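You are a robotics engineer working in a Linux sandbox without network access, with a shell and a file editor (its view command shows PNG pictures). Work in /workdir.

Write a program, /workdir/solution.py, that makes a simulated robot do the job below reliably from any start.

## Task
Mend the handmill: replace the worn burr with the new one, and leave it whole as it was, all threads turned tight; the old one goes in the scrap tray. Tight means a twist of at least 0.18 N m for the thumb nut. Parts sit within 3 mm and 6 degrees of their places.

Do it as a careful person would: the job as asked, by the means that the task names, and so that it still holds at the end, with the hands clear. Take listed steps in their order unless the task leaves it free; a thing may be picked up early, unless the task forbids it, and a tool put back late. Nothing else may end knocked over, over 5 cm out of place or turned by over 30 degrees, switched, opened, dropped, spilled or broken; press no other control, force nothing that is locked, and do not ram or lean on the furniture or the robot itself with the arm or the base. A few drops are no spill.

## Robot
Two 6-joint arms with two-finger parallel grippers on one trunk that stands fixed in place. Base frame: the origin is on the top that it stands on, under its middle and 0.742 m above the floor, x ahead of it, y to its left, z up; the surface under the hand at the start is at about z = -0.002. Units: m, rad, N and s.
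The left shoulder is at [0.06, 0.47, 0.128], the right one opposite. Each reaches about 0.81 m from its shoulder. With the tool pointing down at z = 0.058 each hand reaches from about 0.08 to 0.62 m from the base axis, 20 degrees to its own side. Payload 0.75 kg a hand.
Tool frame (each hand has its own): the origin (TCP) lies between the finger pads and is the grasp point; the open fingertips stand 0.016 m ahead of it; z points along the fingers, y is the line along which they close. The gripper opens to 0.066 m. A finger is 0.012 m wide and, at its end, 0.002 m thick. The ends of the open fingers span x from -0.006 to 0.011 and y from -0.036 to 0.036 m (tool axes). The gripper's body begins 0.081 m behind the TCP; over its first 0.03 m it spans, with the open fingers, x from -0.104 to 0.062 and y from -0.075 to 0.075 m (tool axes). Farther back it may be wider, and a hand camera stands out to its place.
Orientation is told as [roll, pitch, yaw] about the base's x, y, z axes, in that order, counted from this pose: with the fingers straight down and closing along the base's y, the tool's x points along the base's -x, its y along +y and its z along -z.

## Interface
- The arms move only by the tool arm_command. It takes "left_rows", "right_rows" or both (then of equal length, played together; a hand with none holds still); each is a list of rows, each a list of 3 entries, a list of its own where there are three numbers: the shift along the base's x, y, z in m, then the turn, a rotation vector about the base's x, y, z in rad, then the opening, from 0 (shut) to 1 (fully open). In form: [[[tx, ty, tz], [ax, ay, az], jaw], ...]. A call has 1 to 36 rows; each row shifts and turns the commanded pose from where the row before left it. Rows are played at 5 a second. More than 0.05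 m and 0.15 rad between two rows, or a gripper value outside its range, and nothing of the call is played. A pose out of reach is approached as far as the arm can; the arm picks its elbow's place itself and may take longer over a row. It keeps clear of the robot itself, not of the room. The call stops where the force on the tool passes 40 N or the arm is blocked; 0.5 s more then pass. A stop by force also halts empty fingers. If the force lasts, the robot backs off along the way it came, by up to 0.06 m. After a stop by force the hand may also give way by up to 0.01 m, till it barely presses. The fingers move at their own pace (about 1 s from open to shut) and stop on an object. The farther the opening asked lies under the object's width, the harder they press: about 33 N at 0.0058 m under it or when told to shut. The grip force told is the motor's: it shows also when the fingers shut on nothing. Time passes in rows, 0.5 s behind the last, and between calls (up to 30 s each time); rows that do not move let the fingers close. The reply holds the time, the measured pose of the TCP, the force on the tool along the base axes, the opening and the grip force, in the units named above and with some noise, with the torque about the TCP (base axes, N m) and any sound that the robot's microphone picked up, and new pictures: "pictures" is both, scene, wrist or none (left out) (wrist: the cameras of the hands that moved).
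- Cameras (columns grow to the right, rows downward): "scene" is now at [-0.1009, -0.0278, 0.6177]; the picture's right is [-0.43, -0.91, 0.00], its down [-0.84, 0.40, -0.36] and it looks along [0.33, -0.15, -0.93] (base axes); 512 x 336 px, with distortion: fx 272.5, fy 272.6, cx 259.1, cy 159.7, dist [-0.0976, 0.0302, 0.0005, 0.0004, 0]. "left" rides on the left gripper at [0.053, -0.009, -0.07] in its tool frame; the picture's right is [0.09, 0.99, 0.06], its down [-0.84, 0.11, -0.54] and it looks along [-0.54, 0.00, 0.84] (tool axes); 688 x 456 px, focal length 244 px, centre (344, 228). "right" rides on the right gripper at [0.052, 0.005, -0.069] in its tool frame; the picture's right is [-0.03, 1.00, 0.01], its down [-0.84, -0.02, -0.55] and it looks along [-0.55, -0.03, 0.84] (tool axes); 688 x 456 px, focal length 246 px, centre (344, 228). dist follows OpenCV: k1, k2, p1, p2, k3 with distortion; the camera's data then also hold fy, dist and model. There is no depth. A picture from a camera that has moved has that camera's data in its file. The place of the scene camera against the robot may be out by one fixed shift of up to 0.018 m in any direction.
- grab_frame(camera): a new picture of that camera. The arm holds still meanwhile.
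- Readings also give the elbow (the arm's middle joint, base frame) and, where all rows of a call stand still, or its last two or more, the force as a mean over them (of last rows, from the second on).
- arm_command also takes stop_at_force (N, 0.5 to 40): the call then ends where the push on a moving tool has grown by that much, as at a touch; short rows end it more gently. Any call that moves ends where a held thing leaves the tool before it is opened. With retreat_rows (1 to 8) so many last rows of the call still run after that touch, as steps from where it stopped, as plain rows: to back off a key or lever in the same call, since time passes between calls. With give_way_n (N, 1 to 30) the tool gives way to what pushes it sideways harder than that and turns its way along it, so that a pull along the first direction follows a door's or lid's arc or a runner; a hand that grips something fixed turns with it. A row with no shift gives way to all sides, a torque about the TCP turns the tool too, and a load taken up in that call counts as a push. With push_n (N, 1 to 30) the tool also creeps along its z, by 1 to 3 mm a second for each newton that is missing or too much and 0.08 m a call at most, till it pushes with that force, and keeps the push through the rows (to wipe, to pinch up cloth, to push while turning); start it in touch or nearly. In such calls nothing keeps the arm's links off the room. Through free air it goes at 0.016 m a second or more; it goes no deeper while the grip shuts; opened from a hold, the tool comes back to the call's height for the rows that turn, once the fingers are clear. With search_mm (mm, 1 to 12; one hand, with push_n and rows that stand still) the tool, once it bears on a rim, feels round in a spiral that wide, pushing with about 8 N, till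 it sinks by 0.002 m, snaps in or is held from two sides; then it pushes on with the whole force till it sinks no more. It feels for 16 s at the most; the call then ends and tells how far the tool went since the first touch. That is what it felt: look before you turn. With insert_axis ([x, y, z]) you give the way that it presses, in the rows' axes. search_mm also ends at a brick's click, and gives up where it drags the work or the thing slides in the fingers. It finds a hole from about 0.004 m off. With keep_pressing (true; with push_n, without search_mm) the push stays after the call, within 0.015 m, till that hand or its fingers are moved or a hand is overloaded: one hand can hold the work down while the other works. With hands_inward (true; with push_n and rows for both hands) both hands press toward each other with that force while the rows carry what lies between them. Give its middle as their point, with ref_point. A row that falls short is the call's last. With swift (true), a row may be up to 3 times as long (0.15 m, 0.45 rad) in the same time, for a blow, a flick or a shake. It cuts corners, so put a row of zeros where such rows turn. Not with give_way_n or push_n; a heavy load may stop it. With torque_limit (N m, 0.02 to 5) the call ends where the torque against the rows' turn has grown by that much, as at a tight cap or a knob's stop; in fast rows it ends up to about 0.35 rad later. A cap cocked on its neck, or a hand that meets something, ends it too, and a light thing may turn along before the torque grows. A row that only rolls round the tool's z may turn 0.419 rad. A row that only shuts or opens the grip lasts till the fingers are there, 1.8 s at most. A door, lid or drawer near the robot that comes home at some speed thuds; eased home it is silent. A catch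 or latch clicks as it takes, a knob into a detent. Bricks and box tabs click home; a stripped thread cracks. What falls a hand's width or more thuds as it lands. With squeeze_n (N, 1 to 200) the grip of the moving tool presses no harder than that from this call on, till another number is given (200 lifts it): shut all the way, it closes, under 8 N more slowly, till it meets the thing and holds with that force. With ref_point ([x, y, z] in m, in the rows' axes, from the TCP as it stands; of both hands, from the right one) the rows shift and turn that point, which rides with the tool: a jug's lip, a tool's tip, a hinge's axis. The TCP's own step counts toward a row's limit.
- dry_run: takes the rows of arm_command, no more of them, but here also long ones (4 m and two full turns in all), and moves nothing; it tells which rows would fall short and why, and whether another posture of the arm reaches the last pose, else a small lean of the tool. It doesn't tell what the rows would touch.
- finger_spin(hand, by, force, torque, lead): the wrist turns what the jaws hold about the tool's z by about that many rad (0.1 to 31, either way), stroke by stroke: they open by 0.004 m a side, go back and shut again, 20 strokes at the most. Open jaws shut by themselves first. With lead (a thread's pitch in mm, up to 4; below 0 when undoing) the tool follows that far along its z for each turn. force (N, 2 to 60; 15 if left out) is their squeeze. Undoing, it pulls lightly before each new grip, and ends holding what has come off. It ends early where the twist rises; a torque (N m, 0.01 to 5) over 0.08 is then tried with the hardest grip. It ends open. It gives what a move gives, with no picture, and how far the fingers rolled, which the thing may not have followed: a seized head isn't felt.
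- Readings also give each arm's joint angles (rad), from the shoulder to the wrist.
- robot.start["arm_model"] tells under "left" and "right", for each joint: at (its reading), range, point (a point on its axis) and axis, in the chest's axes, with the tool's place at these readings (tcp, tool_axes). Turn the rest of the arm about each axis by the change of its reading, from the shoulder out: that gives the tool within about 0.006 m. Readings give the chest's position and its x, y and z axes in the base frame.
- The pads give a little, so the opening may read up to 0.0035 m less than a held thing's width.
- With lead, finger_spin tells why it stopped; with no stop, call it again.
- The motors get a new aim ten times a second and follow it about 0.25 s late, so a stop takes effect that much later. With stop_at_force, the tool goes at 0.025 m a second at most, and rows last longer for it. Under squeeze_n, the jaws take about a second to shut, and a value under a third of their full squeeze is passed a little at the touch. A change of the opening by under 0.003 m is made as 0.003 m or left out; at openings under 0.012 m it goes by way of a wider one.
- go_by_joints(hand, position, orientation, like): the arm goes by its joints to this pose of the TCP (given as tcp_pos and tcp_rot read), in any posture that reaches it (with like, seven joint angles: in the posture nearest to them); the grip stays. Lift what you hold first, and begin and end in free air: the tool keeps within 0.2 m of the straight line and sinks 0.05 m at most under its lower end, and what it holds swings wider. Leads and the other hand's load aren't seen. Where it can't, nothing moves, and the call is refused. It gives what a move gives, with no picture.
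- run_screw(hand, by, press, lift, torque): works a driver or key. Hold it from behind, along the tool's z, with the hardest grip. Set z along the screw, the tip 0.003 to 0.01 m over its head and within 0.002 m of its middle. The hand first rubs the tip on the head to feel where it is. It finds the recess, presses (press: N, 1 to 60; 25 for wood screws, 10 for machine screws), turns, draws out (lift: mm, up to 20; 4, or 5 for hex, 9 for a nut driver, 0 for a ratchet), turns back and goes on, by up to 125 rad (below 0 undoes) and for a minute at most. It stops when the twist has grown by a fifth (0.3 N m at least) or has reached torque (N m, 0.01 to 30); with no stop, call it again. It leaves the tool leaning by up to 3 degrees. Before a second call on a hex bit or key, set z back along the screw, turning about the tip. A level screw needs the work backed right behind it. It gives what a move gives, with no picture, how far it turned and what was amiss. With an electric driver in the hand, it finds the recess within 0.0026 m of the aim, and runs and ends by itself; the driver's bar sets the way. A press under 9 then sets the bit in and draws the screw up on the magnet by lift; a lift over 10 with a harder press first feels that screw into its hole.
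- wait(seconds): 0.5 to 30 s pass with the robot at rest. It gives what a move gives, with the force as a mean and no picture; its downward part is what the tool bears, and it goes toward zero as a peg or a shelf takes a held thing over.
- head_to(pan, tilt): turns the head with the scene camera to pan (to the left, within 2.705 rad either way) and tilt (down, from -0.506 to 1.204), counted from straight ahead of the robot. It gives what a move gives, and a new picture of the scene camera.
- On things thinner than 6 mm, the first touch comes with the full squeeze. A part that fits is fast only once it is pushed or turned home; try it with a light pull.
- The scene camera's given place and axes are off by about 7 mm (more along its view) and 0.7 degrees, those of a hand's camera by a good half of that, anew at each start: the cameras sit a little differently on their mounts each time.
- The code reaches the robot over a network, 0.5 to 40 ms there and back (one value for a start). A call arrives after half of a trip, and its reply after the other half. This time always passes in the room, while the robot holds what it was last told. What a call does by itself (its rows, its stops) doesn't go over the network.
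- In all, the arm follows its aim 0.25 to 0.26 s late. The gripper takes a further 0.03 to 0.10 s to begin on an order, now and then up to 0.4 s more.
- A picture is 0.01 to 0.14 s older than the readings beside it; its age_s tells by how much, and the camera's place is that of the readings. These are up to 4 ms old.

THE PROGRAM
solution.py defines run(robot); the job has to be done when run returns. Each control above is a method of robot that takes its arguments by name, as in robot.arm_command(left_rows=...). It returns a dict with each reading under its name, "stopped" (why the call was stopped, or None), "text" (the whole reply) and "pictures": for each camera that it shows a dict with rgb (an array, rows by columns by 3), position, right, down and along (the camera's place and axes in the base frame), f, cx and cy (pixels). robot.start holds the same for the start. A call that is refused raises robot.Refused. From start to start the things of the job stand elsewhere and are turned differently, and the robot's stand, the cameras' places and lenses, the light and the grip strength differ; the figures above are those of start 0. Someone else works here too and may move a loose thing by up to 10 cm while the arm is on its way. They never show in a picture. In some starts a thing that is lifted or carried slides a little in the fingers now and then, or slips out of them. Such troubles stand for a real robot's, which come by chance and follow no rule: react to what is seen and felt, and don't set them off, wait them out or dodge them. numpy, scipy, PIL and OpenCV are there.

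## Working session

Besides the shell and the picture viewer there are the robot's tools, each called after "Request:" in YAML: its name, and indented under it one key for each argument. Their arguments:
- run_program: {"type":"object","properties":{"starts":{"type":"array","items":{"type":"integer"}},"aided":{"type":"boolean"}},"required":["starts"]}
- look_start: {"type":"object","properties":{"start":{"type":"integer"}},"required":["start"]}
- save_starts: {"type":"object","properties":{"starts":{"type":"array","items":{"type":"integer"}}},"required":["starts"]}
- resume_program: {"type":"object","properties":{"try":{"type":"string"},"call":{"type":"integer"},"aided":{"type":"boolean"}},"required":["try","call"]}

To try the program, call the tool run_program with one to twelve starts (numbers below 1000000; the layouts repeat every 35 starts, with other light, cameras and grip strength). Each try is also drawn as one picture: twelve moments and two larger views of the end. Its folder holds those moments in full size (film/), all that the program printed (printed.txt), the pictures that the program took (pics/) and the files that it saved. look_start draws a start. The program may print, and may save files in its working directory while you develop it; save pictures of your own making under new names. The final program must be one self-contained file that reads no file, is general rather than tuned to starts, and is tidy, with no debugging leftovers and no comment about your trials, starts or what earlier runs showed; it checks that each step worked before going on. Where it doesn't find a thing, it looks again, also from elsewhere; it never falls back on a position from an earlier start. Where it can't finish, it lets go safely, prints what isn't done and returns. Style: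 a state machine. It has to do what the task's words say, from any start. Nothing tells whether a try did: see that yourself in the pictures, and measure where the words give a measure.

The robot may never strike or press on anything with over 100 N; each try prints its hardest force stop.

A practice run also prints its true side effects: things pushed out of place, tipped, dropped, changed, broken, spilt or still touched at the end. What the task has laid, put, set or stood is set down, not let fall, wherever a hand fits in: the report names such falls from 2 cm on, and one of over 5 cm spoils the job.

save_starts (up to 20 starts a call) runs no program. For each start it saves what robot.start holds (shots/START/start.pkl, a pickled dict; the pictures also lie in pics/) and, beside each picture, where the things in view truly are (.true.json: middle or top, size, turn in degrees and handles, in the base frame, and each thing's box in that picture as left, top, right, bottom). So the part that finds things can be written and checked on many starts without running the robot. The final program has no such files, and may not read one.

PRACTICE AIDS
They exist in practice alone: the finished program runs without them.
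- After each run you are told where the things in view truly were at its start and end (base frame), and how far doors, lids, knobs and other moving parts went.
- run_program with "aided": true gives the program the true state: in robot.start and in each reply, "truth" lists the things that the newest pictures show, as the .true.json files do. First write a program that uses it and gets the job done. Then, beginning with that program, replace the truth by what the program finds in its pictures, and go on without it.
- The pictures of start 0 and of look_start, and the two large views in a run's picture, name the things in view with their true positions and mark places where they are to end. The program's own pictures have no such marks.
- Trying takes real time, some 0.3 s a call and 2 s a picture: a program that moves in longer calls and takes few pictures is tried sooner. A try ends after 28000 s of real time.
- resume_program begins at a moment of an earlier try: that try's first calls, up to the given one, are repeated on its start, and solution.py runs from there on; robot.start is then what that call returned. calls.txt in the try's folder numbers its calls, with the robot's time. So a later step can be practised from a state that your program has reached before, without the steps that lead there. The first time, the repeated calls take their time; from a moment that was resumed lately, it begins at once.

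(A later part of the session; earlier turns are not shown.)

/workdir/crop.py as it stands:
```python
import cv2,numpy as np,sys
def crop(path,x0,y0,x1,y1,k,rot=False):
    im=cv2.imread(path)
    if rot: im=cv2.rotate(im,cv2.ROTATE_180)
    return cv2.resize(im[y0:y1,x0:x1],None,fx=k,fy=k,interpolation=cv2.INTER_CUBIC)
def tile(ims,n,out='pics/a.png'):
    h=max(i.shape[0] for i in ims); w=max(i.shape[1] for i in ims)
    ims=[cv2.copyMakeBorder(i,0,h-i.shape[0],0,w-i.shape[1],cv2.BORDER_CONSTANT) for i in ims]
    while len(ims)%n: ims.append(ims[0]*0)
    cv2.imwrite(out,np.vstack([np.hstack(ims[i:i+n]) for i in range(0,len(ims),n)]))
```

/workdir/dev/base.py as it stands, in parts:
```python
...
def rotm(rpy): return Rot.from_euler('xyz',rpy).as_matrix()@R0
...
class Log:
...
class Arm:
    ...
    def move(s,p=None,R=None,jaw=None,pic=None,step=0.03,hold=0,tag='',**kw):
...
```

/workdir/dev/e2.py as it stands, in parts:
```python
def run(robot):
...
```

Request:
run_program:
  starts: [0]
  aided: true

```text
start 0: the program ran to its end; ended at 68 s after 55 calls; force stops 0; side effects: none; picture: runs/004_start0/film.png
truly, at the start (base frame, m): new burr middle [0.119, -0.178, 0.005], turned -20.0 degrees; runner with its shaft middle [0.205, 0.031, 0.129], turned -94.0 degrees; brass hopper middle [0.205, 0.031, 0.11], turned -94.0 degrees; crank middle [0.203, -0.01, 0.18], turned -94.0 degrees; thumb nut middle [0.205, 0.031, 0.181], turned -42.0 degrees; scrap tray top [0.039, -0.295, 0.002], turned -98.0 degrees; leaflet middle [0.471, 0.281, 0.127], turned -105.0 degrees; sealed herb jar middle [0.525, -0.231, 0.072], turned -132.0 degrees; sealed herb jar middle [0.537, -0.362, 0.072], turned -65.0 degrees; scrap tray middle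 [0.039, -0.295, 0.009], turned -98.0 degrees
truly, at the end (base frame, m): new burr middle [0.119, -0.178, 0.005], turned -20.0 degrees; runner with its shaft middle [0.205, 0.031, 0.129], turned -94.0 degrees; brass hopper middle [0.205, 0.031, 0.11], turned -94.0 degrees; crank middle [0.203, -0.01, 0.18], turned -94.0 degrees; thumb nut middle [0.205, 0.031, 0.181], turned -42.0 degrees; scrap tray top [0.039, -0.295, 0.002], turned -98.0 degrees; scrap tray middle [0.039, -0.295, 0.009], turned -98.0 degrees; leaflet middle [0.471, 0.281, 0.127], turned -105.0 degrees; sealed herb jar middle [0.525, -0.231, 0.072], turned -132.0 degrees; sealed herb jar middle [0.537, -0.362, 0.072], turned -65.0 degrees
0.1 0. ] F [-1.1, 6.5, -3.6] [-0.05, -0.03, -0.07] gap 0.066 0.1  
38 small 2 1 l p [0.1906 0.0792 0.2645] err [ 0.7  2.6 -5.5] [0.5 0.2 0. ] F [-2.2, 4.4, -3.7] [-0.07, -0.03, -0.05] gap 0.066 0.0  
39 small 2 -1 l p [0.1907 0.0789 0.2646] err [ 0.8  2.3 -3.4] [ 0.4  0.1 -0. ] F [-0.4, 3.6, -1.5] [0.08, -0.03, -0.03] gap 0.066 0.0  
40 small 2 -1 l p [0.1911 0.0777 0.2645] err [ 1.2  1.1 -1.5] [0. 0. 0.] F [0.3, 0.5, 0.4] [0.05, 0.01, -0.06] gap 0.066 0.1  
41 small 2 -1 l p [0.1914 0.077  0.2626] err [ 1.5  0.4 -1.4] [-0.1 -0.   0. ] F [0.7, -1.7, 1.5] [0.07, -0.01, -0.05] gap 0.066 0.0  
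42 small 2 -1 l p [0.1914 0.0768 0.2598] err [ 1.5  0.2 -2.2] [0. 0. 0.] F [0.6, -1.4, 1.8] [0.09, 0.01, -0.03] gap 0.066 0.0  
43 small 2 -1 l p [0.1915 0.0766 0.2581] err [ 1.6  0.  -1.9] [0. 0. 0.] F [1.3, -3.4, 1.9] [0.06, 0.0, -0.02] gap 0.066 0.0  
44  l p [0.2004 0.3474 0.3494] err [ 0.4 -2.6 -0.6] [-0.2  0.2 -0.1] F [1.7, -1.0, 1.0] [0.04, -0.07, 0.09] gap 0.066 0.0  
45 view 1.3 0.3 r p [ 0.1782 -0.0739  0.2558] err [ 1.6 -2.6  1.9] [ 0.3  0.7 -0.4] F [-0.1, 0.8, 1.9] [-0.07, 0.01, -0.03] gap 0.066 0.0  
46 view 1.9 0.6 r p [ 0.2367 -0.0702  0.1903] err [-2.1 -2.3  1.4] [-0.1  0.8  0.2] F [-0.1, 0.7, 2.6] [-0.07, 0.02, 0.02] gap 0.066 0.1  
47 view 2.2 0.9 r p [ 0.2749 -0.0752  0.1497] err [-4.3 -4.3 -4.4] [-1.1  1.4  0.4] F [-3.9, -3.1, 0.0] [-0.07, -0.06, -0.05] gap 0.066 0.1  
48 view 2.2 0.3 r p [ 0.2587 -0.0488  0.234 ] err [-1.1 -4.5 -4.7] [-0.5  1.9  0.1] F [-3.4, -6.2, -2.6] [0.07, 0.06, 0.04] gap 0.066 0.1  
49 view 0.8 0.3 r p [ 0.1346 -0.0446  0.2377] err [-1.  -4.1 -8.6] [-1.   0.3  0.5] F [0.1, -2.1, -2.5] [0.06, 0.05, 0.03] gap 0.066 0.0  
50 view 0.8 0.7 r p [ 0.1272 -0.0526  0.1726] err [ 0.8 -2.7 -5.5] [-1.   0.3  0.1] F [-0.4, 5.3, 0.4] [-0.07, 0.04, 0.02] gap 0.066 0.1  
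51 view 1.3 0.3 r p [ 0.1732 -0.0765  0.2486] err [-3.4 -5.2 -5.3] [-0.4  0.5  0.2] F [-1.6, -4.4, -3.2] [0.01, -0.02, -0.04] gap 0.066 0.0  
52  r p [ 0.1197 -0.179   0.2506] err [ 0.7 -1.   0.6] [-0.   0.5  0.3] F [1.3, 3.1, 1.5] [0.05, -0.02, 0.05] gap 0.066 0.1  
53 view 1.3 0.0 r p [ 0.1115 -0.2083  0.1234] err [-0.  -3.3  4.4] [ 0.7  0.3 -0.3] F [0.4, 0.3, 1.8] [-0.03, 0.01, 0.03] gap 0.066 0.0  
54 view 1.3 0.0 r p [ 0.1184 -0.1816  0.0586] err [-0.6 -3.6  4. ] [ 0.6  0.2 -0.4] F [0.0, 0.7, 1.4] [-0.05, 0.02, -0.05] gap 0.066 0.1  
55 view 1.3 0.6 r p [ 0.1072 -0.2251  0.0576] err [ 0.2 -3.7  1. ] [-0.3  0.5  0. ] F [1.2, 2.2, -0.3] [-0.05, 0.0, -0.01] gap 0.066 0.1
```

```bash
cd /workdir; ls runs/004_start0; head -39 runs/004_start0/printed.txt | cut -c1-150; cat > dev/lg.py <<'EOF'
import pickle,cv2,numpy as np,glob
def load(run):
    out=[]
    if not run.startswith('/'): run=glob.glob('/workdir/runs/'+run+'*')[0]
    f=open(run+'/log.pkl','rb')
    while True:
        try: out.append(pickle.load(f))
        except EOFError: break
    return out
def pic(entry,cam):
    p=dict(entry[2]['pictures'][cam]); p['rgb']=cv2.imdecode(p['rgb'],1); return p
EOF
python3 -c "
import sys; sys.path.insert(0,'dev')
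from lg import *; from crop import *
L=load('004')
ims=[cv2.rotate(pic(L[i],c)['rgb'][:,:,::-1],cv2.ROTATE_180) for i,c in [(2,'left'),(4,'left'),(5,'left'),(6,'left'),(54,'right'),(55,'right')]]
tile(ims,2)
"
```

```text
calls.txt
film
film.png
log.pkl
pics
printed.txt
solution.py
/workdir/runs/004_start0 True
1  l p [0.1989 0.302  0.3495] err [-1.1  2.  -0.5] [-0.1  0.5  0.6] F [-2.3, 2.4, -3.5] [0.07, 0.03, 0.05] gap 0.066 0.0  
2 view -1.25 0 l p [0.1906 0.0815 0.2556] err [ 0.7  4.9 -4.4] [ 0.7  0.5 -0.2] F [-1.7, 5.0, -2.5] [0.08, 0.08, -0.04] gap 0.066 0.2  
3 view -1.25 0.3 l p [0.1834 0.1015 0.2101] err [ 1.6  0.7 -5.7] [ 0.9  0.1 -0.1] F [1.5, -5.0, 2.0] [0.04, -0.04, 0.01] gap 0.066 0.0  
4 view -1.25 0.6 l p [0.1781 0.1153 0.1747] err [ 0.7  1.3 -3.6] [0.9 0.  0.2] F [2.6, -3.7, 0.4] [0.04, -0.04, -0.03] gap 0.066 0.1  
5 view -1.25 0.9 l p [0.1708 0.1336 0.1468] err [-0.6  1.3 -2.1] [ 0.5  0.1 -0.2] F [1.0, -3.6, 0.1] [0.02, 0.02, 0.03] gap 0.066 0.0  
6 view -1.25 1.1 l p [0.1676 0.1405 0.1287] err [-1.4  1.   1.9] [-0.1 -0.2 -0.1] F [-1.5, -0.2, 2.8] [0.12, -0.01, 0.01] gap 0.066 0.0  
7 view -1.25 0.6 l p [0.17   0.1346 0.1849] err [-2.1  4.5 -4. ] [ 0.2 -0.1 -0.2] F [-0.5, 3.8, -1.2] [-0.03, 0.01, -0.01] gap 0.066 0.1  
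8 view -0.8 0.6 l p [0.1441 0.099  0.1737] err [ 0.   5.2 -4.6] [ 0.6 -0.4 -0.2] F [0.4, 2.9, -1.0] [-0.02, 0.02, -0.03] gap 0.066 0.1  
9 view -1.8 0.5 l p [0.22   0.1122 0.1808] err [-3.   4.  -5.8] [0.1 0.8 0. ] F [-2.5, 2.8, -1.1] [0.02, -0.05, 0.06] gap 0.066 0.1  
10 view -2.3 0.2 l p [0.2504 0.0851 0.2261] err [ 0.5  3.9 -4.7] [0.2 1.6 0.6] F [-2.9, 4.2, -2.2] [-0.04, 0.02, 0.01] gap 0.066 0.0  
11 view -0.5 0.1 l p [0.1571 0.0599 0.2321] err [-0.6  3.  -4.8] [ 0.8 -0.5 -0.3] F [-0.1, 5.8, -2.9] [-0.06, 0.01, -0.06] gap 0.066 0.0  
12 view -1.25 0 l p [0.1919 0.0635 0.2187] err [-3.   2.1 -4.5] [ 0.3 -0.   0.3] F [-2.1, 5.8, -2.8] [-0.03, -0.06, 0.02] gap 0.066 0.1  
13 view -1.25 0 l p [0.1883 0.0743 0.2463] err [ -1.6  -2.3 -13.7] [1.5 0.5 0.1] F [0.4, -0.8, -3.1] [-0.01, -0.03, 0.04] gap 0.066 0.0  
14 small 0 1 l p [0.1896 0.0749 0.2473] err [ -2.3  -1.7 -12.7] [1.5 0.5 0.1] F [-1.2, 0.1, -2.2] [-0.07, -0.05, 0.04] gap 0.066 0.1  
15 small 0 1 l p [0.1919 0.0757 0.2475] err [ -2.   -0.9 -12.5] [1.4 0.5 0. ] F [0.0, -1.6, -1.2] [0.04, -0.03, 0.08] gap 0.066 0.1  
16 small 0 1 l p [0.1938 0.0759 0.2484] err [ -2.1  -0.7 -11.6] [ 1.4  0.5 -0. ] F [-0.1, 0.4, -2.6] [-0.06, -0.03, 0.06] gap 0.066 0.0  
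17 small 0 1 l p [0.1959 0.0762 0.2492] err [ -2.   -0.4 -10.8] [ 1.3  0.4 -0. ] F [-0.5, 1.6, -2.3] [-0.06, -0.06, 0.06] gap 0.066 0.0  
18 small 0 1 l p [0.1973 0.0762 0.2505] err [-2.6 -0.4 -9.5] [ 0.9  0.3 -0. ] F [-1.4, 3.2, -3.1] [-0.06, -0.09, 0.06] gap 0.066 0.1  
19 small 0 -1 l p [0.1976 0.0764 0.2508] err [-0.3 -0.2 -9.2] [ 0.9  0.3 -0. ] F [0.0, 1.0, -1.8] [-0.04, -0.05, 0.02] gap 0.066 0.1  
20 small 0 -1 l p [0.1976 0.0764 0.2508] err [ 1.7 -0.2 -9.2] [ 0.9  0.3 -0. ] F [-0.5, -0.7, -1.2] [0.0, -0.03, -0.04] gap 0.066 0.0  
21 small 0 -1 l p [0.1957 0.0757 0.251 ] err [ 1.8 -0.9 -9. ] [ 0.9  0.3 -0. ] F [1.7, -3.2, -0.6] [0.02, 0.0, -0.05] gap 0.066 0.1  
22 small 0 -1 l p [0.1948 0.0752 0.251 ] err [ 2.9 -1.4 -9. ] [ 0.9  0.3 -0. ] F [1.4, -5.6, 2.3] [0.04, 0.01, -0.04] gap 0.066 0.1  
23 small 0 -1 l p [0.1927 0.0749 0.2518] err [ 2.8 -1.7 -8.2] [ 0.9  0.3 -0. ] F [2.9, -5.6, 2.4] [0.1, -0.01, -0.06] gap 0.066 0.0  
24 small 1 1 l p [0.1922 0.0762 0.2512] err [ 2.3 -2.4 -8.8] [ 0.9  0.3 -0. ] F [2.4, -6.6, 3.8] [0.07, 0.0, -0.03] gap 0.066 0.0  
25 small 1 1 l p [0.1912 0.0786 0.2519] err [ 1.3 -2.  -8.1] [ 0.9  0.3 -0. ] F [2.1, -5.5, 2.0] [0.08, 0.03, 0.01] gap 0.066 0.0  
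26 small 1 1 l p [0.1907 0.0802 0.2519] err [ 0.8 -2.4 -8.1] [ 0.9  0.3 -0. ] F [1.2, -6.8, 2.6] [0.03, 0.01, 0.01] gap 0.066 0.0  
27 small 1 1 l p [0.19   0.0821 0.2519] err [ 0.1 -2.5 -8.1] [ 0.9  0.3 -0. ] F [2.1, -5.8, 2.8] [0.1, -0.01, 0.0] gap 0.066 0.1  
28 small 1 1 l p [0.1895 0.0839 0.2516] err [-0.4 -2.7 -8.4] [ 0.8  0.3 -0. ] F [1.6, -6.6, 2.3] [0.02, -0.02, 0.01] gap 0.066 0.1  
29 small 1 -1 l p [0.1894 0.0842 0.2511] err [-0.5 -0.4 -8.9] [ 0.9  0.3 -0. ] F [-0.1, 0.9, -2.1] [-0.07, -0.02, 0.02] gap 0.066 0.1  
30 small 1 -1 l p [0.1895 0.0836 0.2535] err [-0.4  1.  -6.5] [ 0.6  0.2 -0. ] F [-1.1, 4.5, -2.3] [-0.05, -0.05, 0.0] gap 0.066 0.0  
31 small 1 -1 l p [0.1896 0.0833 0.2558] err [-0.3  2.7 -4.2] [0.3 0.1 0. ] F [-1.5, 5.8, -2.9] [-0.04, -0.03, 0.0] gap 0.066 0.1  
32 small 1 -1 l p [0.1902 0.0814 0.2564] err [ 0.3  2.8 -3.6] [0.3 0.1 0. ] F [-2.1, 5.9, -3.2] [-0.06, -0.03, -0.04] gap 0.066 0.0  
33 small 1 -1 l p [0.191  0.0799 0.2558] err [ 1.1  3.3 -4.2] [0.3 0.1 0. ] F [-2.0, 6.2, -3.8] [-0.05, -0.02, -0.04] gap 0.066 0.0  
34 small 2 1 l p [0.191  0.0798 0.2572] err [ 1.1  3.2 -4.8] [ 0.4  0.1 -0. ] F [-1.8, 5.6, -3.4] [-0.05, -0.03, -0.03] gap 0.066 0.0  
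35 small 2 1 l p [0.1911 0.0796 0.2593] err [ 1.2  3.  -4.7] [0.3 0.1 0. ] F [-1.6, 5.5, -3.2] [-0.03, -0.05, -0.05] gap 0.066 0.1  
36 small 2 1 l p [0.1904 0.0794 0.261 ] err [ 0.5  2.8 -5. ] [ 0.4  0.1 -0. ] F [-1.1, 4.9, -3.8] [-0.06, -0.03, -0.09] gap 0.066 0.2  
37 small 2 1 l p [0.1907 0.0787 0.2628] err [ 0.8  2.1 -5.2] [0.3 0.1 0. ] F [-1.1, 6.5, -3.6] [-0.05, -0.03, -0.07] gap 0.066 0.1  
38 small 2 1 l p [0.1906 0.0792 0.2645] err [ 0.7  2.6 -5.5] [0.5 0.2 0. ] F [-2.2, 4.4, -3.7] [-0.07, -0.03, -0.05] gap 0.066 0.0  
```

View /workdir/pics/a.png

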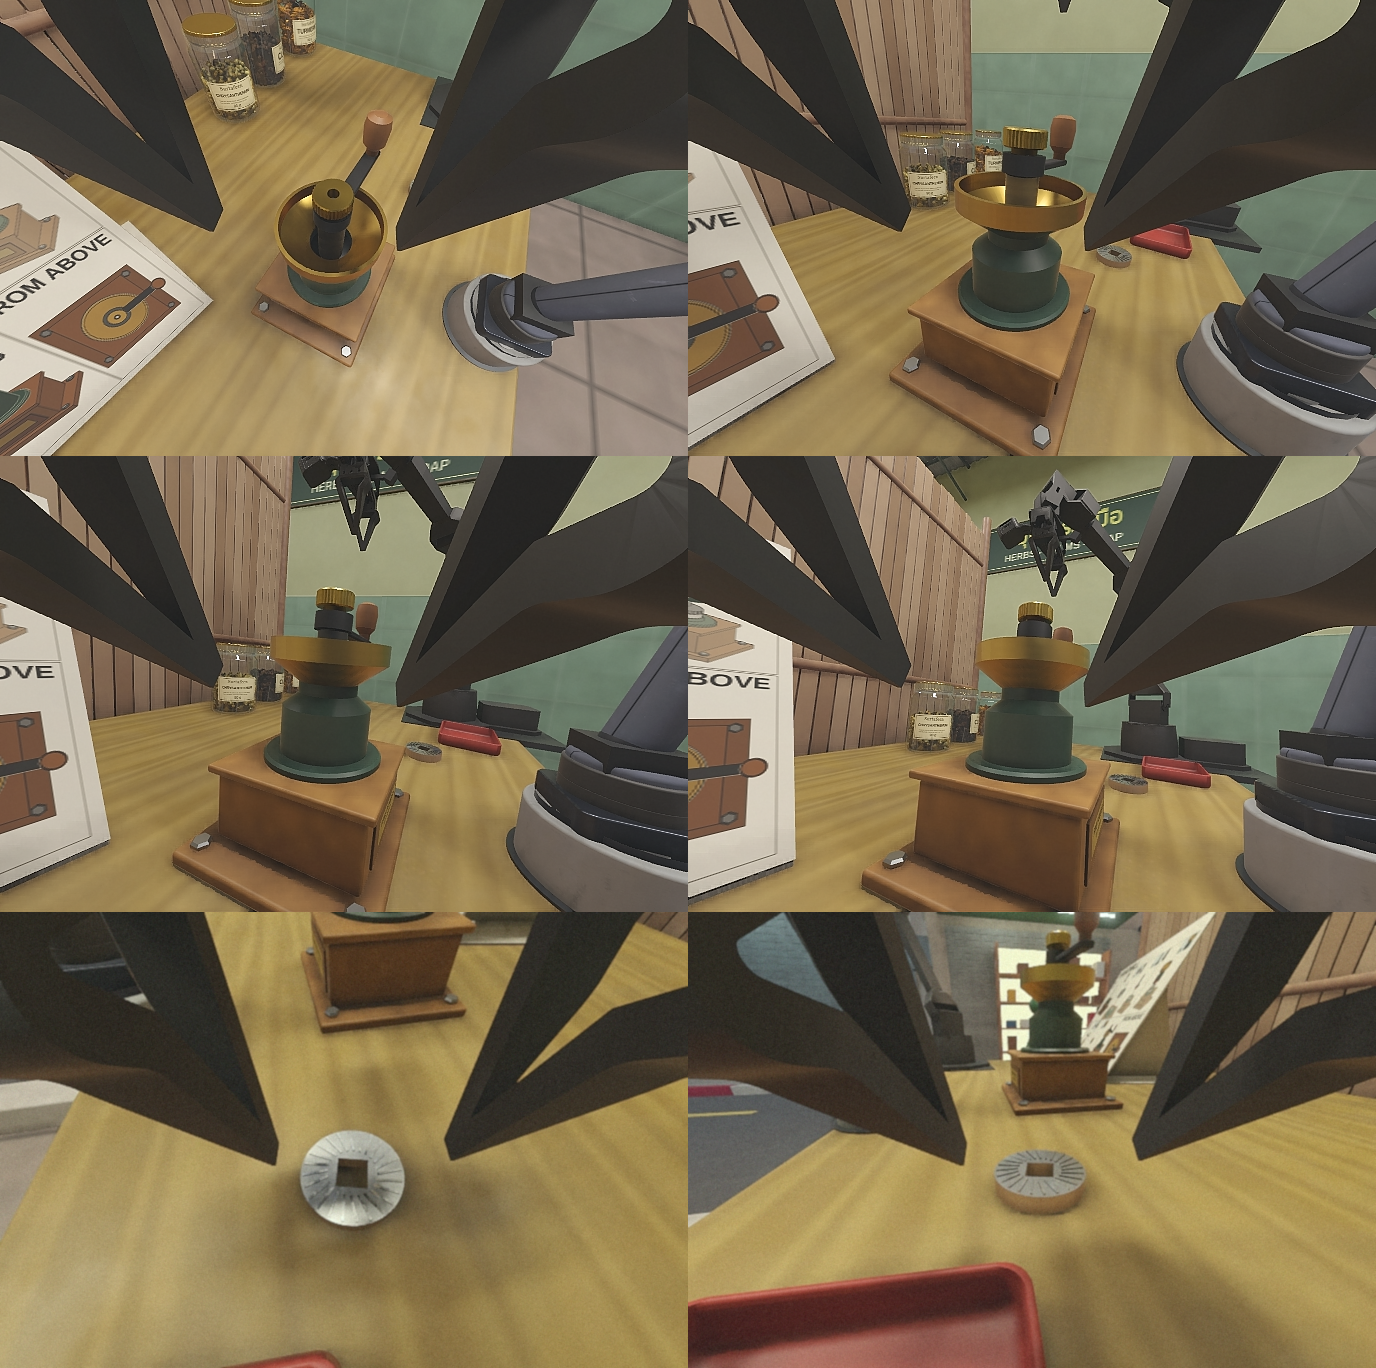

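```bash
cd /workdir; cat > dev/geo.py <<'EOF'
import numpy as np, cv2
from scipy.spatial.transform import Rotation as Rot
np.set_printoptions(precision=4,suppress=True,linewidth=170)
def frame(R=None,p=(0,0,0)):
    T=np.eye(4)
    if R is not None: T[:3,:3]=R
    T[:3,3]=p; return T
def rot(v): return Rot.from_rotvec(v).as_matrix()
def rvec(R): return Rot.from_matrix(R[:3,:3]).as_rotvec()
def inv(T): return frame(T[:3,:3].T,-T[:3,:3].T@T[:3,3])
def app(T,P): return P@T[:3,:3].T+T[:3,3]
def ortho(R):
    u,_,v=np.linalg.svd(R); return u@v
def campose(p): return frame(ortho(np.c_[p['right'],p['down'],p['along']]),p['position'])
R0=np.diag([-1.,1,-1])
def toolpose(r,h): return frame(Rot.from_euler('xyz',r[h+'_tcp_rot']).as_matrix()@R0,r[h+'_tcp_pos'])
def project(p,P):
    z=np.maximum(P[...,2:],1e-3); xy=P[...,:2]/z
    if 'dist' in p:
        k1,k2,p1,p2,k3=p['dist']; x,y=xy[...,0],xy[...,1]; r2=x*x+y*y; g=1+r2*(k1+r2*(k2+r2*k3))
        xy=np.stack([x*g+2*p1*x*y+p2*(r2+2*x*x),y*g+p1*(r2+2*y*y)+2*p2*x*y],-1)
    return xy*[p['f'],p.get('fy',p['f'])]+[p['cx']-0.5,p['cy']-0.5]
def seg(a,b,n):
    a,b=np.array(a,float),np.array(b,float); t=(np.arange(n)+0.5)[:,None]/n
    return a+t*(b-a),np.tile((b-a)/max(np.linalg.norm(b-a),1e-9),(n,1))
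def circ(r,z,n,c=(0,0)):
    a=(np.arange(n)+0.5)*2*np.pi/n
    return np.c_[c[0]+r*np.cos(a),c[1]+r*np.sin(a),np.full(n,z)],np.c_[-np.sin(a),np.cos(a),0*a]
def sil(r0,z0,r1,z1,eye,n,c=(0,0)):
    ex,ey=eye[0]-c[0],eye[1]-c[1]
    re=r0+(r1-r0)*(eye[2]-z0)/(z1-z0); k=re/np.hypot(ex,ey); ok=abs(k)<0.97
    out=[]
    for sg in (1,-1):
        a=np.arctan2(ey,ex)+sg*np.arccos(np.clip(k,-1,1)); u=np.array([np.cos(a),np.sin(a)])
        out.append(seg([*(c+r0*u),z0],[*(c+r1*u),z1],n))
    P=np.vstack([o[0] for o in out]); T=np.vstack([o[1] for o in out])
    return P,T*ok
def hid_rev(prof,P,eye,c=(0,0),eps=0.002):
    P=P-[*c,0]; d=eye-[*c,0]-P; L=np.linalg.norm(d,axis=1); d=d/L[:,None]; h=np.zeros(len(P),bool)
    with np.errstate(all='ignore'):
      for (r0,z0),(r1,z1) in zip(prof[:-1],prof[1:]):
        if abs(z1-z0)<1e-6:
            t=(z0-P[:,2])/d[:,2]; r=np.hypot(*(P[:,:2]+t[:,None]*d[:,:2]).T)
            h|=(t>eps)&(t<L)&(r>min(r0,r1))&(r<max(r0,r1))
        else:
            k=(r1-r0)/(z1-z0); e=r0+k*(P[:,2]-z0)
            A=d[:,0]**2+d[:,1]**2-(k*d[:,2])**2; B=P[:,0]*d[:,0]+P[:,1]*d[:,1]-e*k*d[:,2]; C=P[:,0]**2+P[:,1]**2-e*e
            D=np.sqrt(B*B-A*C)
            for t in ((-B+D)/A,(-B-D)/A):
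                z=P[:,2]+t*d[:,2]; h|=(t>eps)&(t<L)&(z>min(z0,z1))&(z<max(z0,z1))
    return h
def hid_box(lo,hi,P,eye,eps=0.0005):
    d=eye-P
    with np.errstate(all='ignore'):
        a=(np.array(lo)+eps-P)/d; b=(np.array(hi)-eps-P)/d
    t0=np.minimum(a,b).max(1); t1=np.maximum(a,b).min(1)
    return (t0<t1)&(t1>0)&(t0<1)
def rect(a,b,z,n):
    c=[(a,b),(-a,b),(-a,-b),(a,-b)]
    o=[seg([*c[i],z],[*c[(i+1)%4],z],n) for i in range(4)]
    return np.vstack([x[0] for x in o]),np.vstack([x[1] for x in o])
def posts(a,b,z0,z1,n):
    o=[seg([x,y,z0],[x,y,z1],n) for x,y in [(a,b),(-a,b),(-a,-b),(a,-b)]]
    return np.vstack([x[0] for x in o]),np.vstack([x[1] for x in o])
def grads(p,sig=0.9):
    im=cv2.GaussianBlur(p['rgb'].astype(np.float32),(0,0),sig)
    gx=cv2.Sobel(im,-1,1,0)/8; gy=cv2.Sobel(im,-1,0,1)/8
    lv=(cv2.GaussianBlur(im.mean(2),(0,0),4)+30)/130
    return np.dstack([(gx*gx).sum(2),(gx*gy).sum(2),(gy*gy).sum(2)])/lv[...,None]**2
def samp(im,uv,interp=cv2.INTER_LINEAR):
    return cv2.remap(im,uv.astype(np.float32),None,interp)
def strength(G,uv,n):
    g=samp(G,uv,cv2.INTER_CUBIC); nx,ny=n[:,0,None],n[:,1,None]
    a=g[...,0]*nx*nx+2*g[...,1]*nx*ny+g[...,2]*ny*ny; tot=g[...,0]+g[...,2]
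    return np.sqrt(np.maximum(a-3*(tot-a),0))
def normals(p,T,P,Tn):
    uv=project(p,app(T,P)); d=project(p,app(T,P+1e-4*Tn))-uv
    n=np.c_[-d[:,1],d[:,0]]; return uv,n/np.maximum(np.linalg.norm(n,axis=1),1e-12)[:,None]
def match(G,uv,n,rad,thr=3):
    s=np.arange(-rad-1,rad+1.01,0.5); S=strength(G,uv[:,None]+s[None,:,None]*n[:,None],n)
    c=S[:,1:-1]; pk=(c>=S[:,:-2])&(c>S[:,2:])&(c>thr)
    sc=pk*(c/(c+8))*np.exp(-0.5*(s[1:-1]/(0.7*rad))**2); k=sc.argmax(1); i=np.arange(len(k))
    a,b,cc=S[i,k],S[i,k+1],S[i,k+2]; off=s[k+1]+0.25*(a-cc)/np.minimum(a-2*b+cc,-1e-6)
    return np.where(pk[i,k],off,0),pk[i,k]*b/(b+8)
EOF
cat > dev/mill0.py <<'EOF'
from geo import *
G0=dict(a0=.068,b0=.068,h0=.008,a1=.051,b1=.051,a2=.055,b2=.055,h1=.058,h2=.063,rd=.043,zd=.067,rd2=.040,zd2=.070,rh=.031,zh=.100,rn=.022,zn0=.110,zn1=.121,rc=.0435,rr=.0455,zr0=.142,zr1=.154,ri=.0425,rt=.0145,zt0=.179,zt1=.191,sx=.06,sy=.06)
def mill(g,eye,vis=True,nut=True):
    g=type('g',(),g); E={}
    E['plate0']=rect(g.a0,g.b0,0,14); E['plate1']=rect(g.a0,g.b0,g.h0,14)
    E['body0']=rect(g.a1,g.b1,g.h0,10); E['posts']=posts(g.a1,g.b1,g.h0,g.h1,8)
    E['top0']=rect(g.a2,g.b2,g.h1,14); E['top1']=rect(g.a2,g.b2,g.h2,14)
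    E['disc0']=circ(g.rd,g.h2,60); E['disc1']=circ(g.rd,g.zd,60)
    E['h0']=circ(g.rh,g.zd2,30); E['h1']=circ(g.rh,g.zh,30)
    E['hs']=sil(g.rh,g.zd2,g.rh,g.zh,eye,8); E['hs2']=sil(g.rh,g.zh,g.rn,g.zn0,eye,4); E['ns']=sil(g.rn,g.zn0,g.rn,g.zn1,eye,3)
    E['n1']=circ(g.rn,g.zn1,20); E['cs']=sil(g.rn,g.zn1,g.rc,g.zr0,eye,6)
    E['r0']=circ(g.rr,g.zr0,60); E['r1']=circ(g.rr,g.zr1,60); E['ri']=circ(g.ri,g.zr1,60); E['rs']=sil(g.rr,g.zr0,g.rr,g.zr1,eye,4)
    if nut: E['t1']=circ(g.rt,g.zt1,30); E['t0']=circ(g.rt,g.zt0,30); E['ts']=sil(g.rt,g.zt0,g.rt,g.zt1,eye,4)
    P=np.vstack([e[0] for e in E.values()]); T=np.vstack([e[1] for e in E.values()])
    if not vis: return P
    names=np.concatenate([[k]*len(e[0]) for k,e in E.items()])
    h=~T.any(1)
    h|=hid_box([-g.a0,-g.b0,0],[g.a0,g.b0,g.h0],P,eye)|hid_box([-g.a1,-g.b1,0],[g.a1,g.b1,g.h2],P,eye)|hid_box([-g.a2,-g.b2,g.h1],[g.a2,g.b2,g.h2],P,eye)
    h|=hid_rev([(g.rd,g.h2),(g.rd,g.zd),(g.rd2,g.zd2),(g.rh,g.zd2),(g.rh,g.zh),(g.rn,g.zn0),(g.rn,g.zn1),(g.rc,g.zr0),(g.rr,g.zr0),(g.rr,g.zr1),(g.ri,g.zr1)],P,eye)
    h|=hid_rev([(.011,.1),(.011,.16),(g.rt,.16),(g.rt,g.zt1),(0,g.zt1)],P,eye)|hid_box([0,-.008,.156],[.09,.008,.166],P,eye)
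    return P,T,~h,names
def fmask(p):
    # rough finger mask for open fingers
    g=cv2.GaussianBlur(p['rgb'].max(2),(0,0),1.5); m=np.zeros(g.shape,np.uint8)
    return m
def overlay(p,T,P,vis,k=2,col=(0,255,0),im=None):
    if im is None: im=cv2.resize(p['rgb'][:,:,::-1],None,fx=k,fy=k,interpolation=cv2.INTER_CUBIC)
    for u in (project(p,app(T,P[vis]))+0.5)*k-0.5:
        if abs(u).max()<1e4: cv2.circle(im,tuple(np.round(u*8).astype(int)),8,col,-1,cv2.LINE_AA,3)
    return im
def coarse(p,T,P,Tn,rad=40):
    G=grads(p,1.5); best=(-1,)
    sh=np.stack(np.meshgrid(np.arange(-rad,rad+1,2),np.arange(-rad,rad+1,2)),-1).reshape(-1,2)
    c=app(T,P).mean(0)
    for roll in np.radians(np.arange(-6,7,2)):
      for sc in (0.96,1,1.04):
        T1=frame(rot(c/np.linalg.norm(c)*roll),c*(sc-1))@T
        uv,n=normals(p,T1,P,Tn); S=strength(G,uv[:,None]+sh[None],n); S=(S/(S+5)).mean(0); k=S.argmax()
        if S[k]>best[0]:
            c2=c+np.r_[sh[k]*c[2]/p['f'],0]; w=np.cross(c,c2)/np.linalg.norm(c)/np.linalg.norm(c2)
            best=(S[k],frame(rot(w))@T1)
    return best[1]
def refine(p,G,T,model,rads=(6,4,3,2,2,1.5)):
    for rad in rads:
        P,Tn,v,_=model(inv(T)[:3,3]); P,Tn=P[v],Tn[v]
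        uv,n=normals(p,T,P,Tn); off,w=match(G,uv,n,rad)
        Pc=app(T,P); J=np.stack([((project(p,Pc+1e-5*(np.cross(e[:3],Pc)+e[3:]))-uv)*n).sum(1)/1e-5 for e in np.eye(6)],1)
        x=np.zeros(6)
        for it in range(6):
            r=off-J@x; W=w/(1+(r/(0.3*rad))**2)**2
            x=np.linalg.solve(J.T@(J*W[:,None])+np.diag([100]*3+[1e4]*3),J.T@(W*off))
        T=frame(rot(x[:3]),x[3:])@T
    return T,((abs(r)<1)&(w>0)).mean()
EOF
cat > dev/ba0.py <<'EOF'
import sys; sys.path.insert(0,'/workdir')
from mill0 import *; from lg import *; from crop import tile
L=load('004')
M=frame(rot([0,0,np.radians(-94)]),[.205,.031,-.002])
views=[(i,'left') for i in range(2,14)]+[(i,'right') for i in range(45,52)]
g=dict(G0); V=[]
for i,c in views:
    p=pic(L[i],c); T=inv(campose(p))@M; P,Tn,v,_=mill(g,inv(T)[:3,3])
    T=coarse(p,T,P[v],Tn[v]); G=grads(p); T,q=refine(p,G,T,lambda e:mill(g,e)); V.append([p,G,T]); print(i,round(q,2),end='; ')
keys=[k for k in g if k not in('zr1','sx','sy','rd2')]
for rad in [6,6,5,5,4,4,3,3,3,2,2,2,1.5,1.5]:
    n_=len(keys)+6*len(V); H=np.eye(n_)*1.0; H[:len(keys),:len(keys)]*=1e5; b=np.zeros(n_); qs=[]
    for j,(p,G,T) in enumerate(V):
        eye=inv(T)[:3,3]; P,Tn,v,nm=mill(g,eye); P,Tn=P[v],Tn[v]; uv,n=normals(p,T,P,Tn); off,w=match(G,uv,n,rad); Pc=app(T,P)
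        J=np.zeros((len(P),n_))
        for a,k in enumerate(keys):
            J[:,a]=((project(p,app(T,mill({**g,k:g[k]+1e-5},eye,False)[v]))-uv)*n).sum(1)/1e-5
        for a,e in enumerate(np.eye(6)): J[:,len(keys)+6*j+a]=((project(p,Pc+1e-5*(np.cross(e[:3],Pc)+e[3:]))-uv)*n).sum(1)/1e-5
        W=w/(1+(off/(0.6*rad))**2)**2; H+=J.T@(J*W[:,None]); b+=J.T@(W*off); qs.append(((abs(off)<1)&(w>0)).mean())
    x=np.linalg.solve(H,b)
    for a,k in enumerate(keys): g[k]+=x[a]
    for j in range(len(V)):
        d=x[len(keys)+6*j:][:6]; V[j][2]=frame(rot(d[:3]),d[3:])@V[j][2]
print(np.round(qs,2)); print({k:round(float(v),4) for k,v in g.items()})
ims=[]
for (i,c),(p,G,T) in zip(views,V):
    Ct=M@inv(T); Cr=campose(p); Tr=toolpose(L[i][2],c); Tt=Ct@inv(Cr)@Tr
    print(i,c,'tcp err mm',np.round((Tt[:3,3]-Tr[:3,3])*1e3,1),'rot base',np.round(np.degrees(rvec(Tt@inv(Tr))),2),'rot tool',np.round(np.degrees(rvec(inv(Tr)@Tt)),2),L[i][2][c+'_joint angles'])
    if i in (2,4,6,46):
        P,Tn,v,nm=mill(g,inv(T)[:3,3]); ims.append(cv2.rotate(overlay(p,T,P,v),cv2.ROTATE_180)[200:,350:1000])
tile(ims,2,'/workdir/pics/a.png'); pickle.dump(g,open('/workdir/dev/g0.pkl','wb'))
EOF
cd dev; time python3 ba0.py
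```

```text
2 0.63; 3 0.43; 4 0.38; 5 0.39; 6 0.38; 7 0.52; 8 0.35; 9 0.43; 10 0.47; 11 0.58; 12 0.45; 13 0.65; 45 0.5; 46 0.44; 47 0.4; 48 0.48; 49 0.51; 50 0.38; 51 0.49; [0.84 0.89 0.82 0.8  0.72 0.83 0.76 0.87 0.85 0.81 0.81 0.85 0.73 0.71 0.74 0.78 0.78 0.74 0.74]
{'a0': 0.078, 'b0': 0.0708, 'h0': 0.0, 'a1': 0.0544, 'b1': 0.0558, 'a2': 0.0605, 'b2': 0.0607, 'h1': 0.0597, 'h2': 0.0597, 'rd': 0.0479, 'zd': 0.0647, 'rd2': 0.04, 'zd2': 0.0667, 'rh': 0.0359, 'zh': 0.1027, 'rn': 0.0196, 'zn0': 0.1156, 'zn1': 0.1227, 'rc': 0.0493, 'rr': 0.0468, 'zr0': 0.139, 'zr1': 0.154, 'ri': 0.0437, 'rt': 0.0148, 'zt0': 0.1814, 'zt1': 0.1914, 'sx': 0.06, 'sy': 0.06}
2 left tcp err mm [-0.8  4.2 -3.6] rot base [ 1.02  0.62 -1.94] rot tool [0.24 1.17 1.94] [1.244, 0.194, 0.0, 1.229, 0.002, 1.733, -0.009]
3 left tcp err mm [-0.7  3.5 -6.1] rot base [ 1.09  0.21 -1.68] rot tool [0.34 1.09 1.66] [1.25, -0.084, 0.0, 1.756, -0.003, 1.187, -0.003]
4 left tcp err mm [-0.3  2.4 -7.2] rot base [ 1.33 -0.17 -1.63] rot tool [0.42 1.2  1.69] [1.253, -0.269, 0.0, 2.15, -0.01, 0.675, 0.01]
5 left tcp err mm [-0.1  1.7 -7.7] rot base [ 1.44 -0.78 -1.3 ] rot tool [0.27 1.13 1.74] [1.253, -0.384, 0.0, 2.503, -0.003, 0.131, 0.002]
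6 left tcp err mm [ 8.   4.2 -6.7] rot base [ 2.17 -1.96  0.87] rot tool [-1.92  1.45  1.87] [1.258, -0.34, 0.0, 2.697, 0.021, -0.316, -0.019]
7 left tcp err mm [-0.5  2.9 -7.1] rot base [ 1.17 -0.33 -1.51] rot tool [0.3  1.   1.63] [1.257, -0.354, 0.0, 2.197, -0.009, 0.702, 0.007]
8 left tcp err mm [ 2.3  1.9 -6.9] rot base [ 1.32 -0.25 -1.52] rot tool [-0.05  0.75  1.88] [1.555, -0.173, 0.0, 2.065, -0.536, 0.871, 1.018]
9 left tcp err mm [-2.6  3.8 -6.4] rot base [ 0.69 -0.28 -1.78] rot tool [0.75 0.76 1.6 ] [0.963, -0.091, 0.0, 1.916, 0.442, 1.019, -1.012]
10 left tcp err mm [-0.8  6.6 -4.5] rot base [ 0.67  0.01 -1.89] rot tool [0.84 0.54 1.73] [1.012, 0.206, 0.0, 1.326, 0.213, 1.569, -1.271]
11 left tcp err mm [ 1.3  1.4 -4.6] rot base [ 0.97  0.63 -1.89] rot tool [-0.35  0.99  1.95] [1.381, 0.175, 0.0, 1.337, -0.087, 1.576, 0.871]
12 left tcp err mm [-0.9  3.6 -5. ] rot base [ 0.95  0.58 -1.93] rot tool [0.24 1.08 1.93] [1.257, 0.239, 0.0, 1.288, -0.002, 1.62, 0.012]
13 left tcp err mm [-0.5  4.  -4.3] rot base [ 0.94  0.66 -2.02] rot tool [0.27 1.1  2.03] [1.257, 0.222, 0.0, 1.222, 0.0, 1.728, 0.009]
45 right tcp err mm [-3.7 -5.7  6.7] rot base [-1.   -0.31  1.27] rot tool [ 0.17  0.89 -1.37] [1.271, -0.016, 0.0, 1.529, 0.019, 1.328, -0.023]
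46 right tcp err mm [-3.3 -8.9  2.6] rot base [-0.73 -0.71  2.04] rot tool [-0.79  0.95 -1.91] [0.937, 0.044, 0.0, 1.763, 0.576, 1.052, -1.183]
47 right tcp err mm [ -2.3 -10.4   1. ] rot base [ 0.15 -0.88  2.03] rot tool [-1.08  0.46 -1.88] [0.717, 0.281, 0.0, 1.723, 0.96, 1.265, -1.848]
48 right tcp err mm [-0.2 -9.7  5.3] rot base [-0.74 -0.39  1.83] rot tool [-0.67  0.88 -1.68] [1.002, 0.304, 0.0, 1.175, 0.3, 1.576, -1.182]
49 right tcp err mm [-3.2 -1.6  6.9] rot base [-0.86 -0.2   1.22] rot tool [ 0.37  0.47 -1.38] [1.48, 0.094, 0.0, 1.449, -0.183, 1.384, 0.684]
50 right tcp err mm [-4.3 -1.3  4.7] rot base [-0.78 -0.9   0.85] rot tool [ 0.38 -0.07 -1.41] [1.635, -0.044, 0.0, 1.963, -0.679, 0.85, 1.194]
51 right tcp err mm [-3.4 -5.7  6.2] rot base [-0.98 -0.33  1.32] rot tool [ 0.18  0.87 -1.42] [1.285, -0.023, 0.0, 1.559, 0.012, 1.318, -0.019]
real	0m19.022s
user	0m27.688s
sys	0m1.506s
```

View /workdir/pics/a.png

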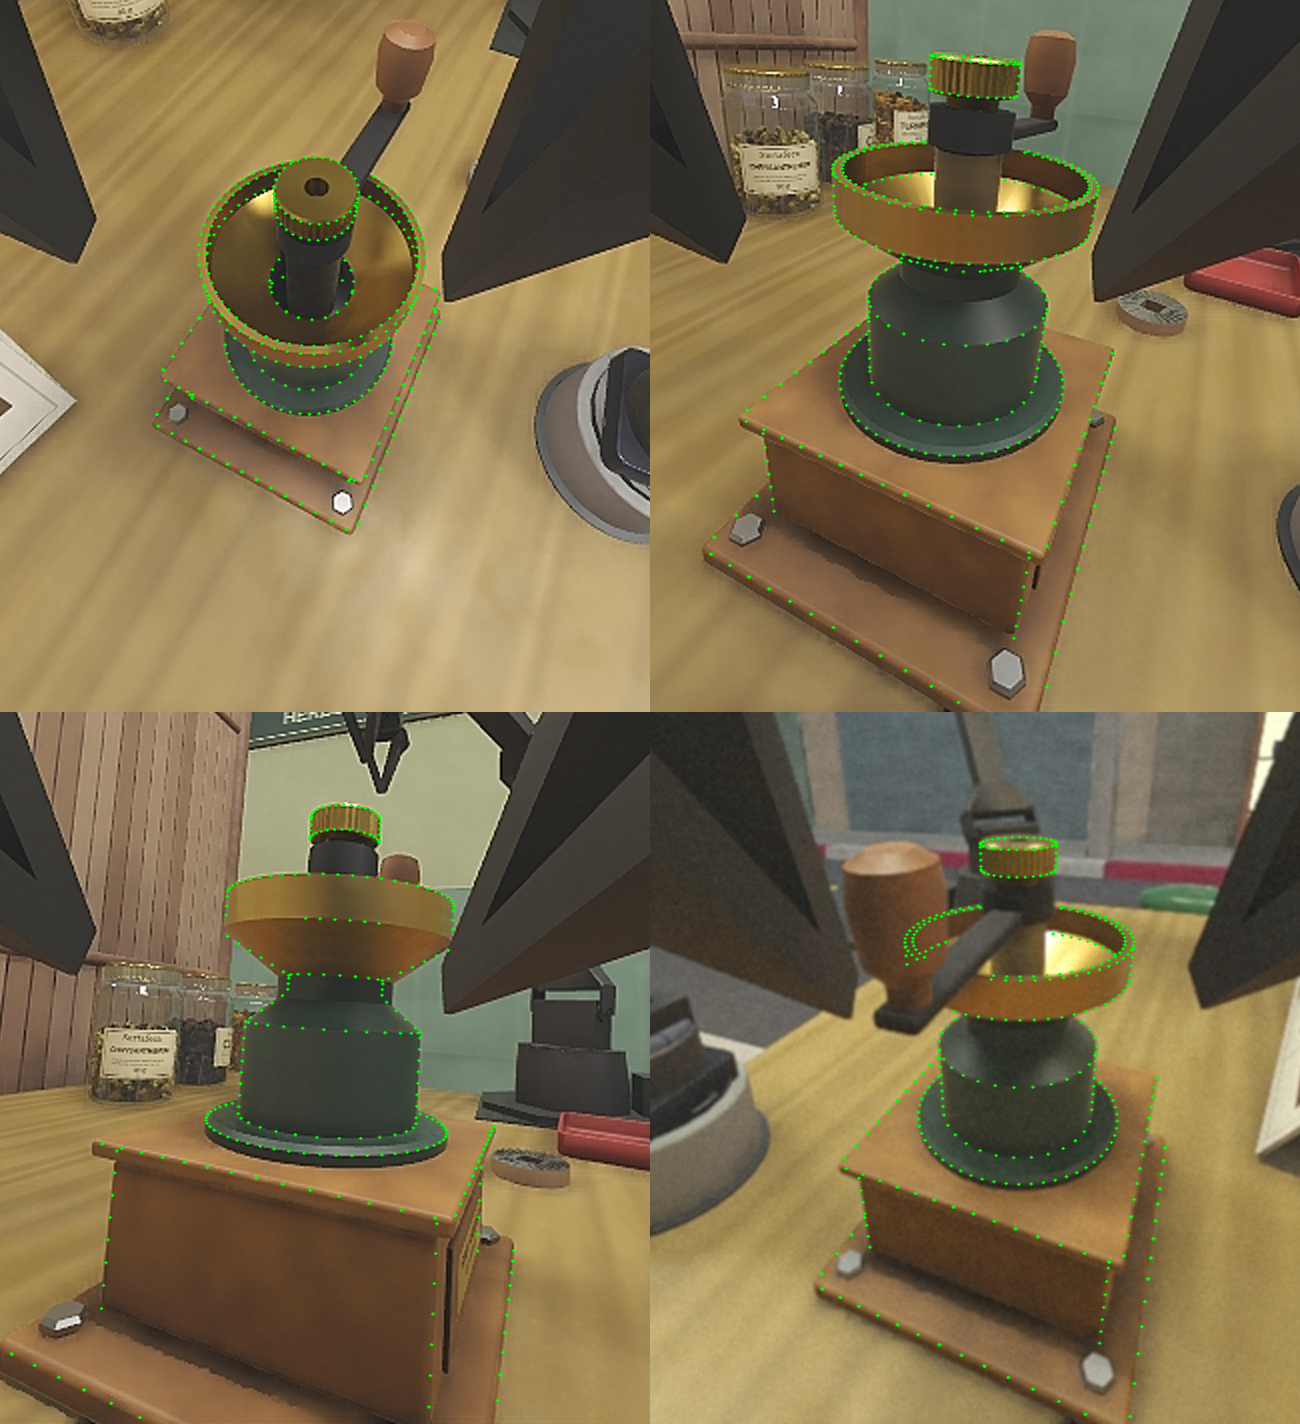

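```bash
cd /workdir; cat > dev/e3.py <<'EOF'
def run(robot):
    robot=Log(robot)
    L=Arm(robot,'left'); R=Arm(robot,'right')
    Arm.show=lambda *a,**k:None
    L.move([0.17,0.28,0.33],rotm([0,0,-1.2]))
    L.move([0.17,0.28,0.12],rotm([0,0.3,-1.2]))
    for j in (1,0.8,0.6,0.4,0.2,0):
        r=L.move(jaw=j,pic='wrist',hold=2); print(robot.n,r['left_finger_gap'],r['left_grasp_force'])
    L.move([0.17,0.28,0.33],rotm([0,0,-1.2]),jaw=1)
    L.move([0.25,0.0,0.33],rotm([0,-1.0,-1.57]))
    for yaw in (0,0.8,1.57,2.4,3.14):
        R.move([0.25,-0.13,0.27],rotm([0,0,yaw]))
        robot.grab_frame(camera='left'); print(robot.n)
    R.move([0.25,-0.10,0.29],rotm([0,0,1.57]),jaw=0,hold=4)
    r=robot.grab_frame(camera='left'); print(robot.n, r.keys())
    R.move([0.25,-0.10,0.29],rotm([0,0,0]),jaw=0,hold=4)
    r=robot.grab_frame(camera='left'); print(robot.n, r['text'])
EOF
cat dev/base.py dev/e3.py > solution.py
```

```text
(no output)
```

Request:
run_program:
  starts: [0]
  aided: true

```text
start 0: the program ran to its end; ended at 35 s after 24 calls; force stops 0; side effects: none; picture: runs/005_start0/film.png
truly, at the start (base frame, m): new burr middle [0.119, -0.178, 0.005], turned -20.0 degrees; runner with its shaft middle [0.205, 0.031, 0.129], turned -94.0 degrees; brass hopper middle [0.205, 0.031, 0.11], turned -94.0 degrees; crank middle [0.203, -0.01, 0.18], turned -94.0 degrees; thumb nut middle [0.205, 0.031, 0.181], turned -42.0 degrees; scrap tray top [0.039, -0.295, 0.002], turned -98.0 degrees; leaflet middle [0.471, 0.281, 0.127], turned -105.0 degrees; sealed herb jar middle [0.525, -0.231, 0.072], turned -132.0 degrees; sealed herb jar middle [0.537, -0.362, 0.072], turned -65.0 degrees; scrap tray middle [0.039, -0.295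, 0.009], turned -98.0 degrees
truly, at the end (base frame, m): new burr middle [0.119, -0.178, 0.005], turned -20.0 degrees; runner with its shaft middle [0.205, 0.031, 0.129], turned -94.0 degrees; brass hopper middle [0.205, 0.031, 0.11], turned -94.0 degrees; crank middle [0.203, -0.01, 0.18], turned -94.0 degrees; thumb nut middle [0.205, 0.031, 0.181], turned -42.0 degrees; scrap tray top [0.039, -0.295, 0.002], turned -98.0 degrees; sealed herb jar middle [0.525, -0.231, 0.072], turned -132.0 degrees; scrap tray middle [0.039, -0.295, 0.009], turned -98.0 degrees; leaflet middle [0.471, 0.281, 0.127], turned -105.0 degrees; sealed herb jar middle [0.537, -0.362, 0.072], turned -65.0 degrees
3 0.066 0.1
4 0.053 0.0
5 0.0401 0.1
6 0.0259 0.0
7 0.013 0.1
8 0.0 25.8
12
14
16
18
20
22 dict_keys(['stopped', 'text', 'taken', 'truth', 'pictures'])
24 taken
```

```bash
cd /workdir; python3 -c "
import sys; sys.path.insert(0,'dev')
from lg import *; from crop import *
L=load('005')
gam=lambda im:(255*(im/255)**0.6).astype(np.uint8)
ims=[gam(cv2.rotate(pic(L[i],'left')['rgb'][:,:,::-1],cv2.ROTATE_180)) for i in [3,6,8,12,16,20,22,24]]
tile(ims,2)
"
```

```text
(no output)
```

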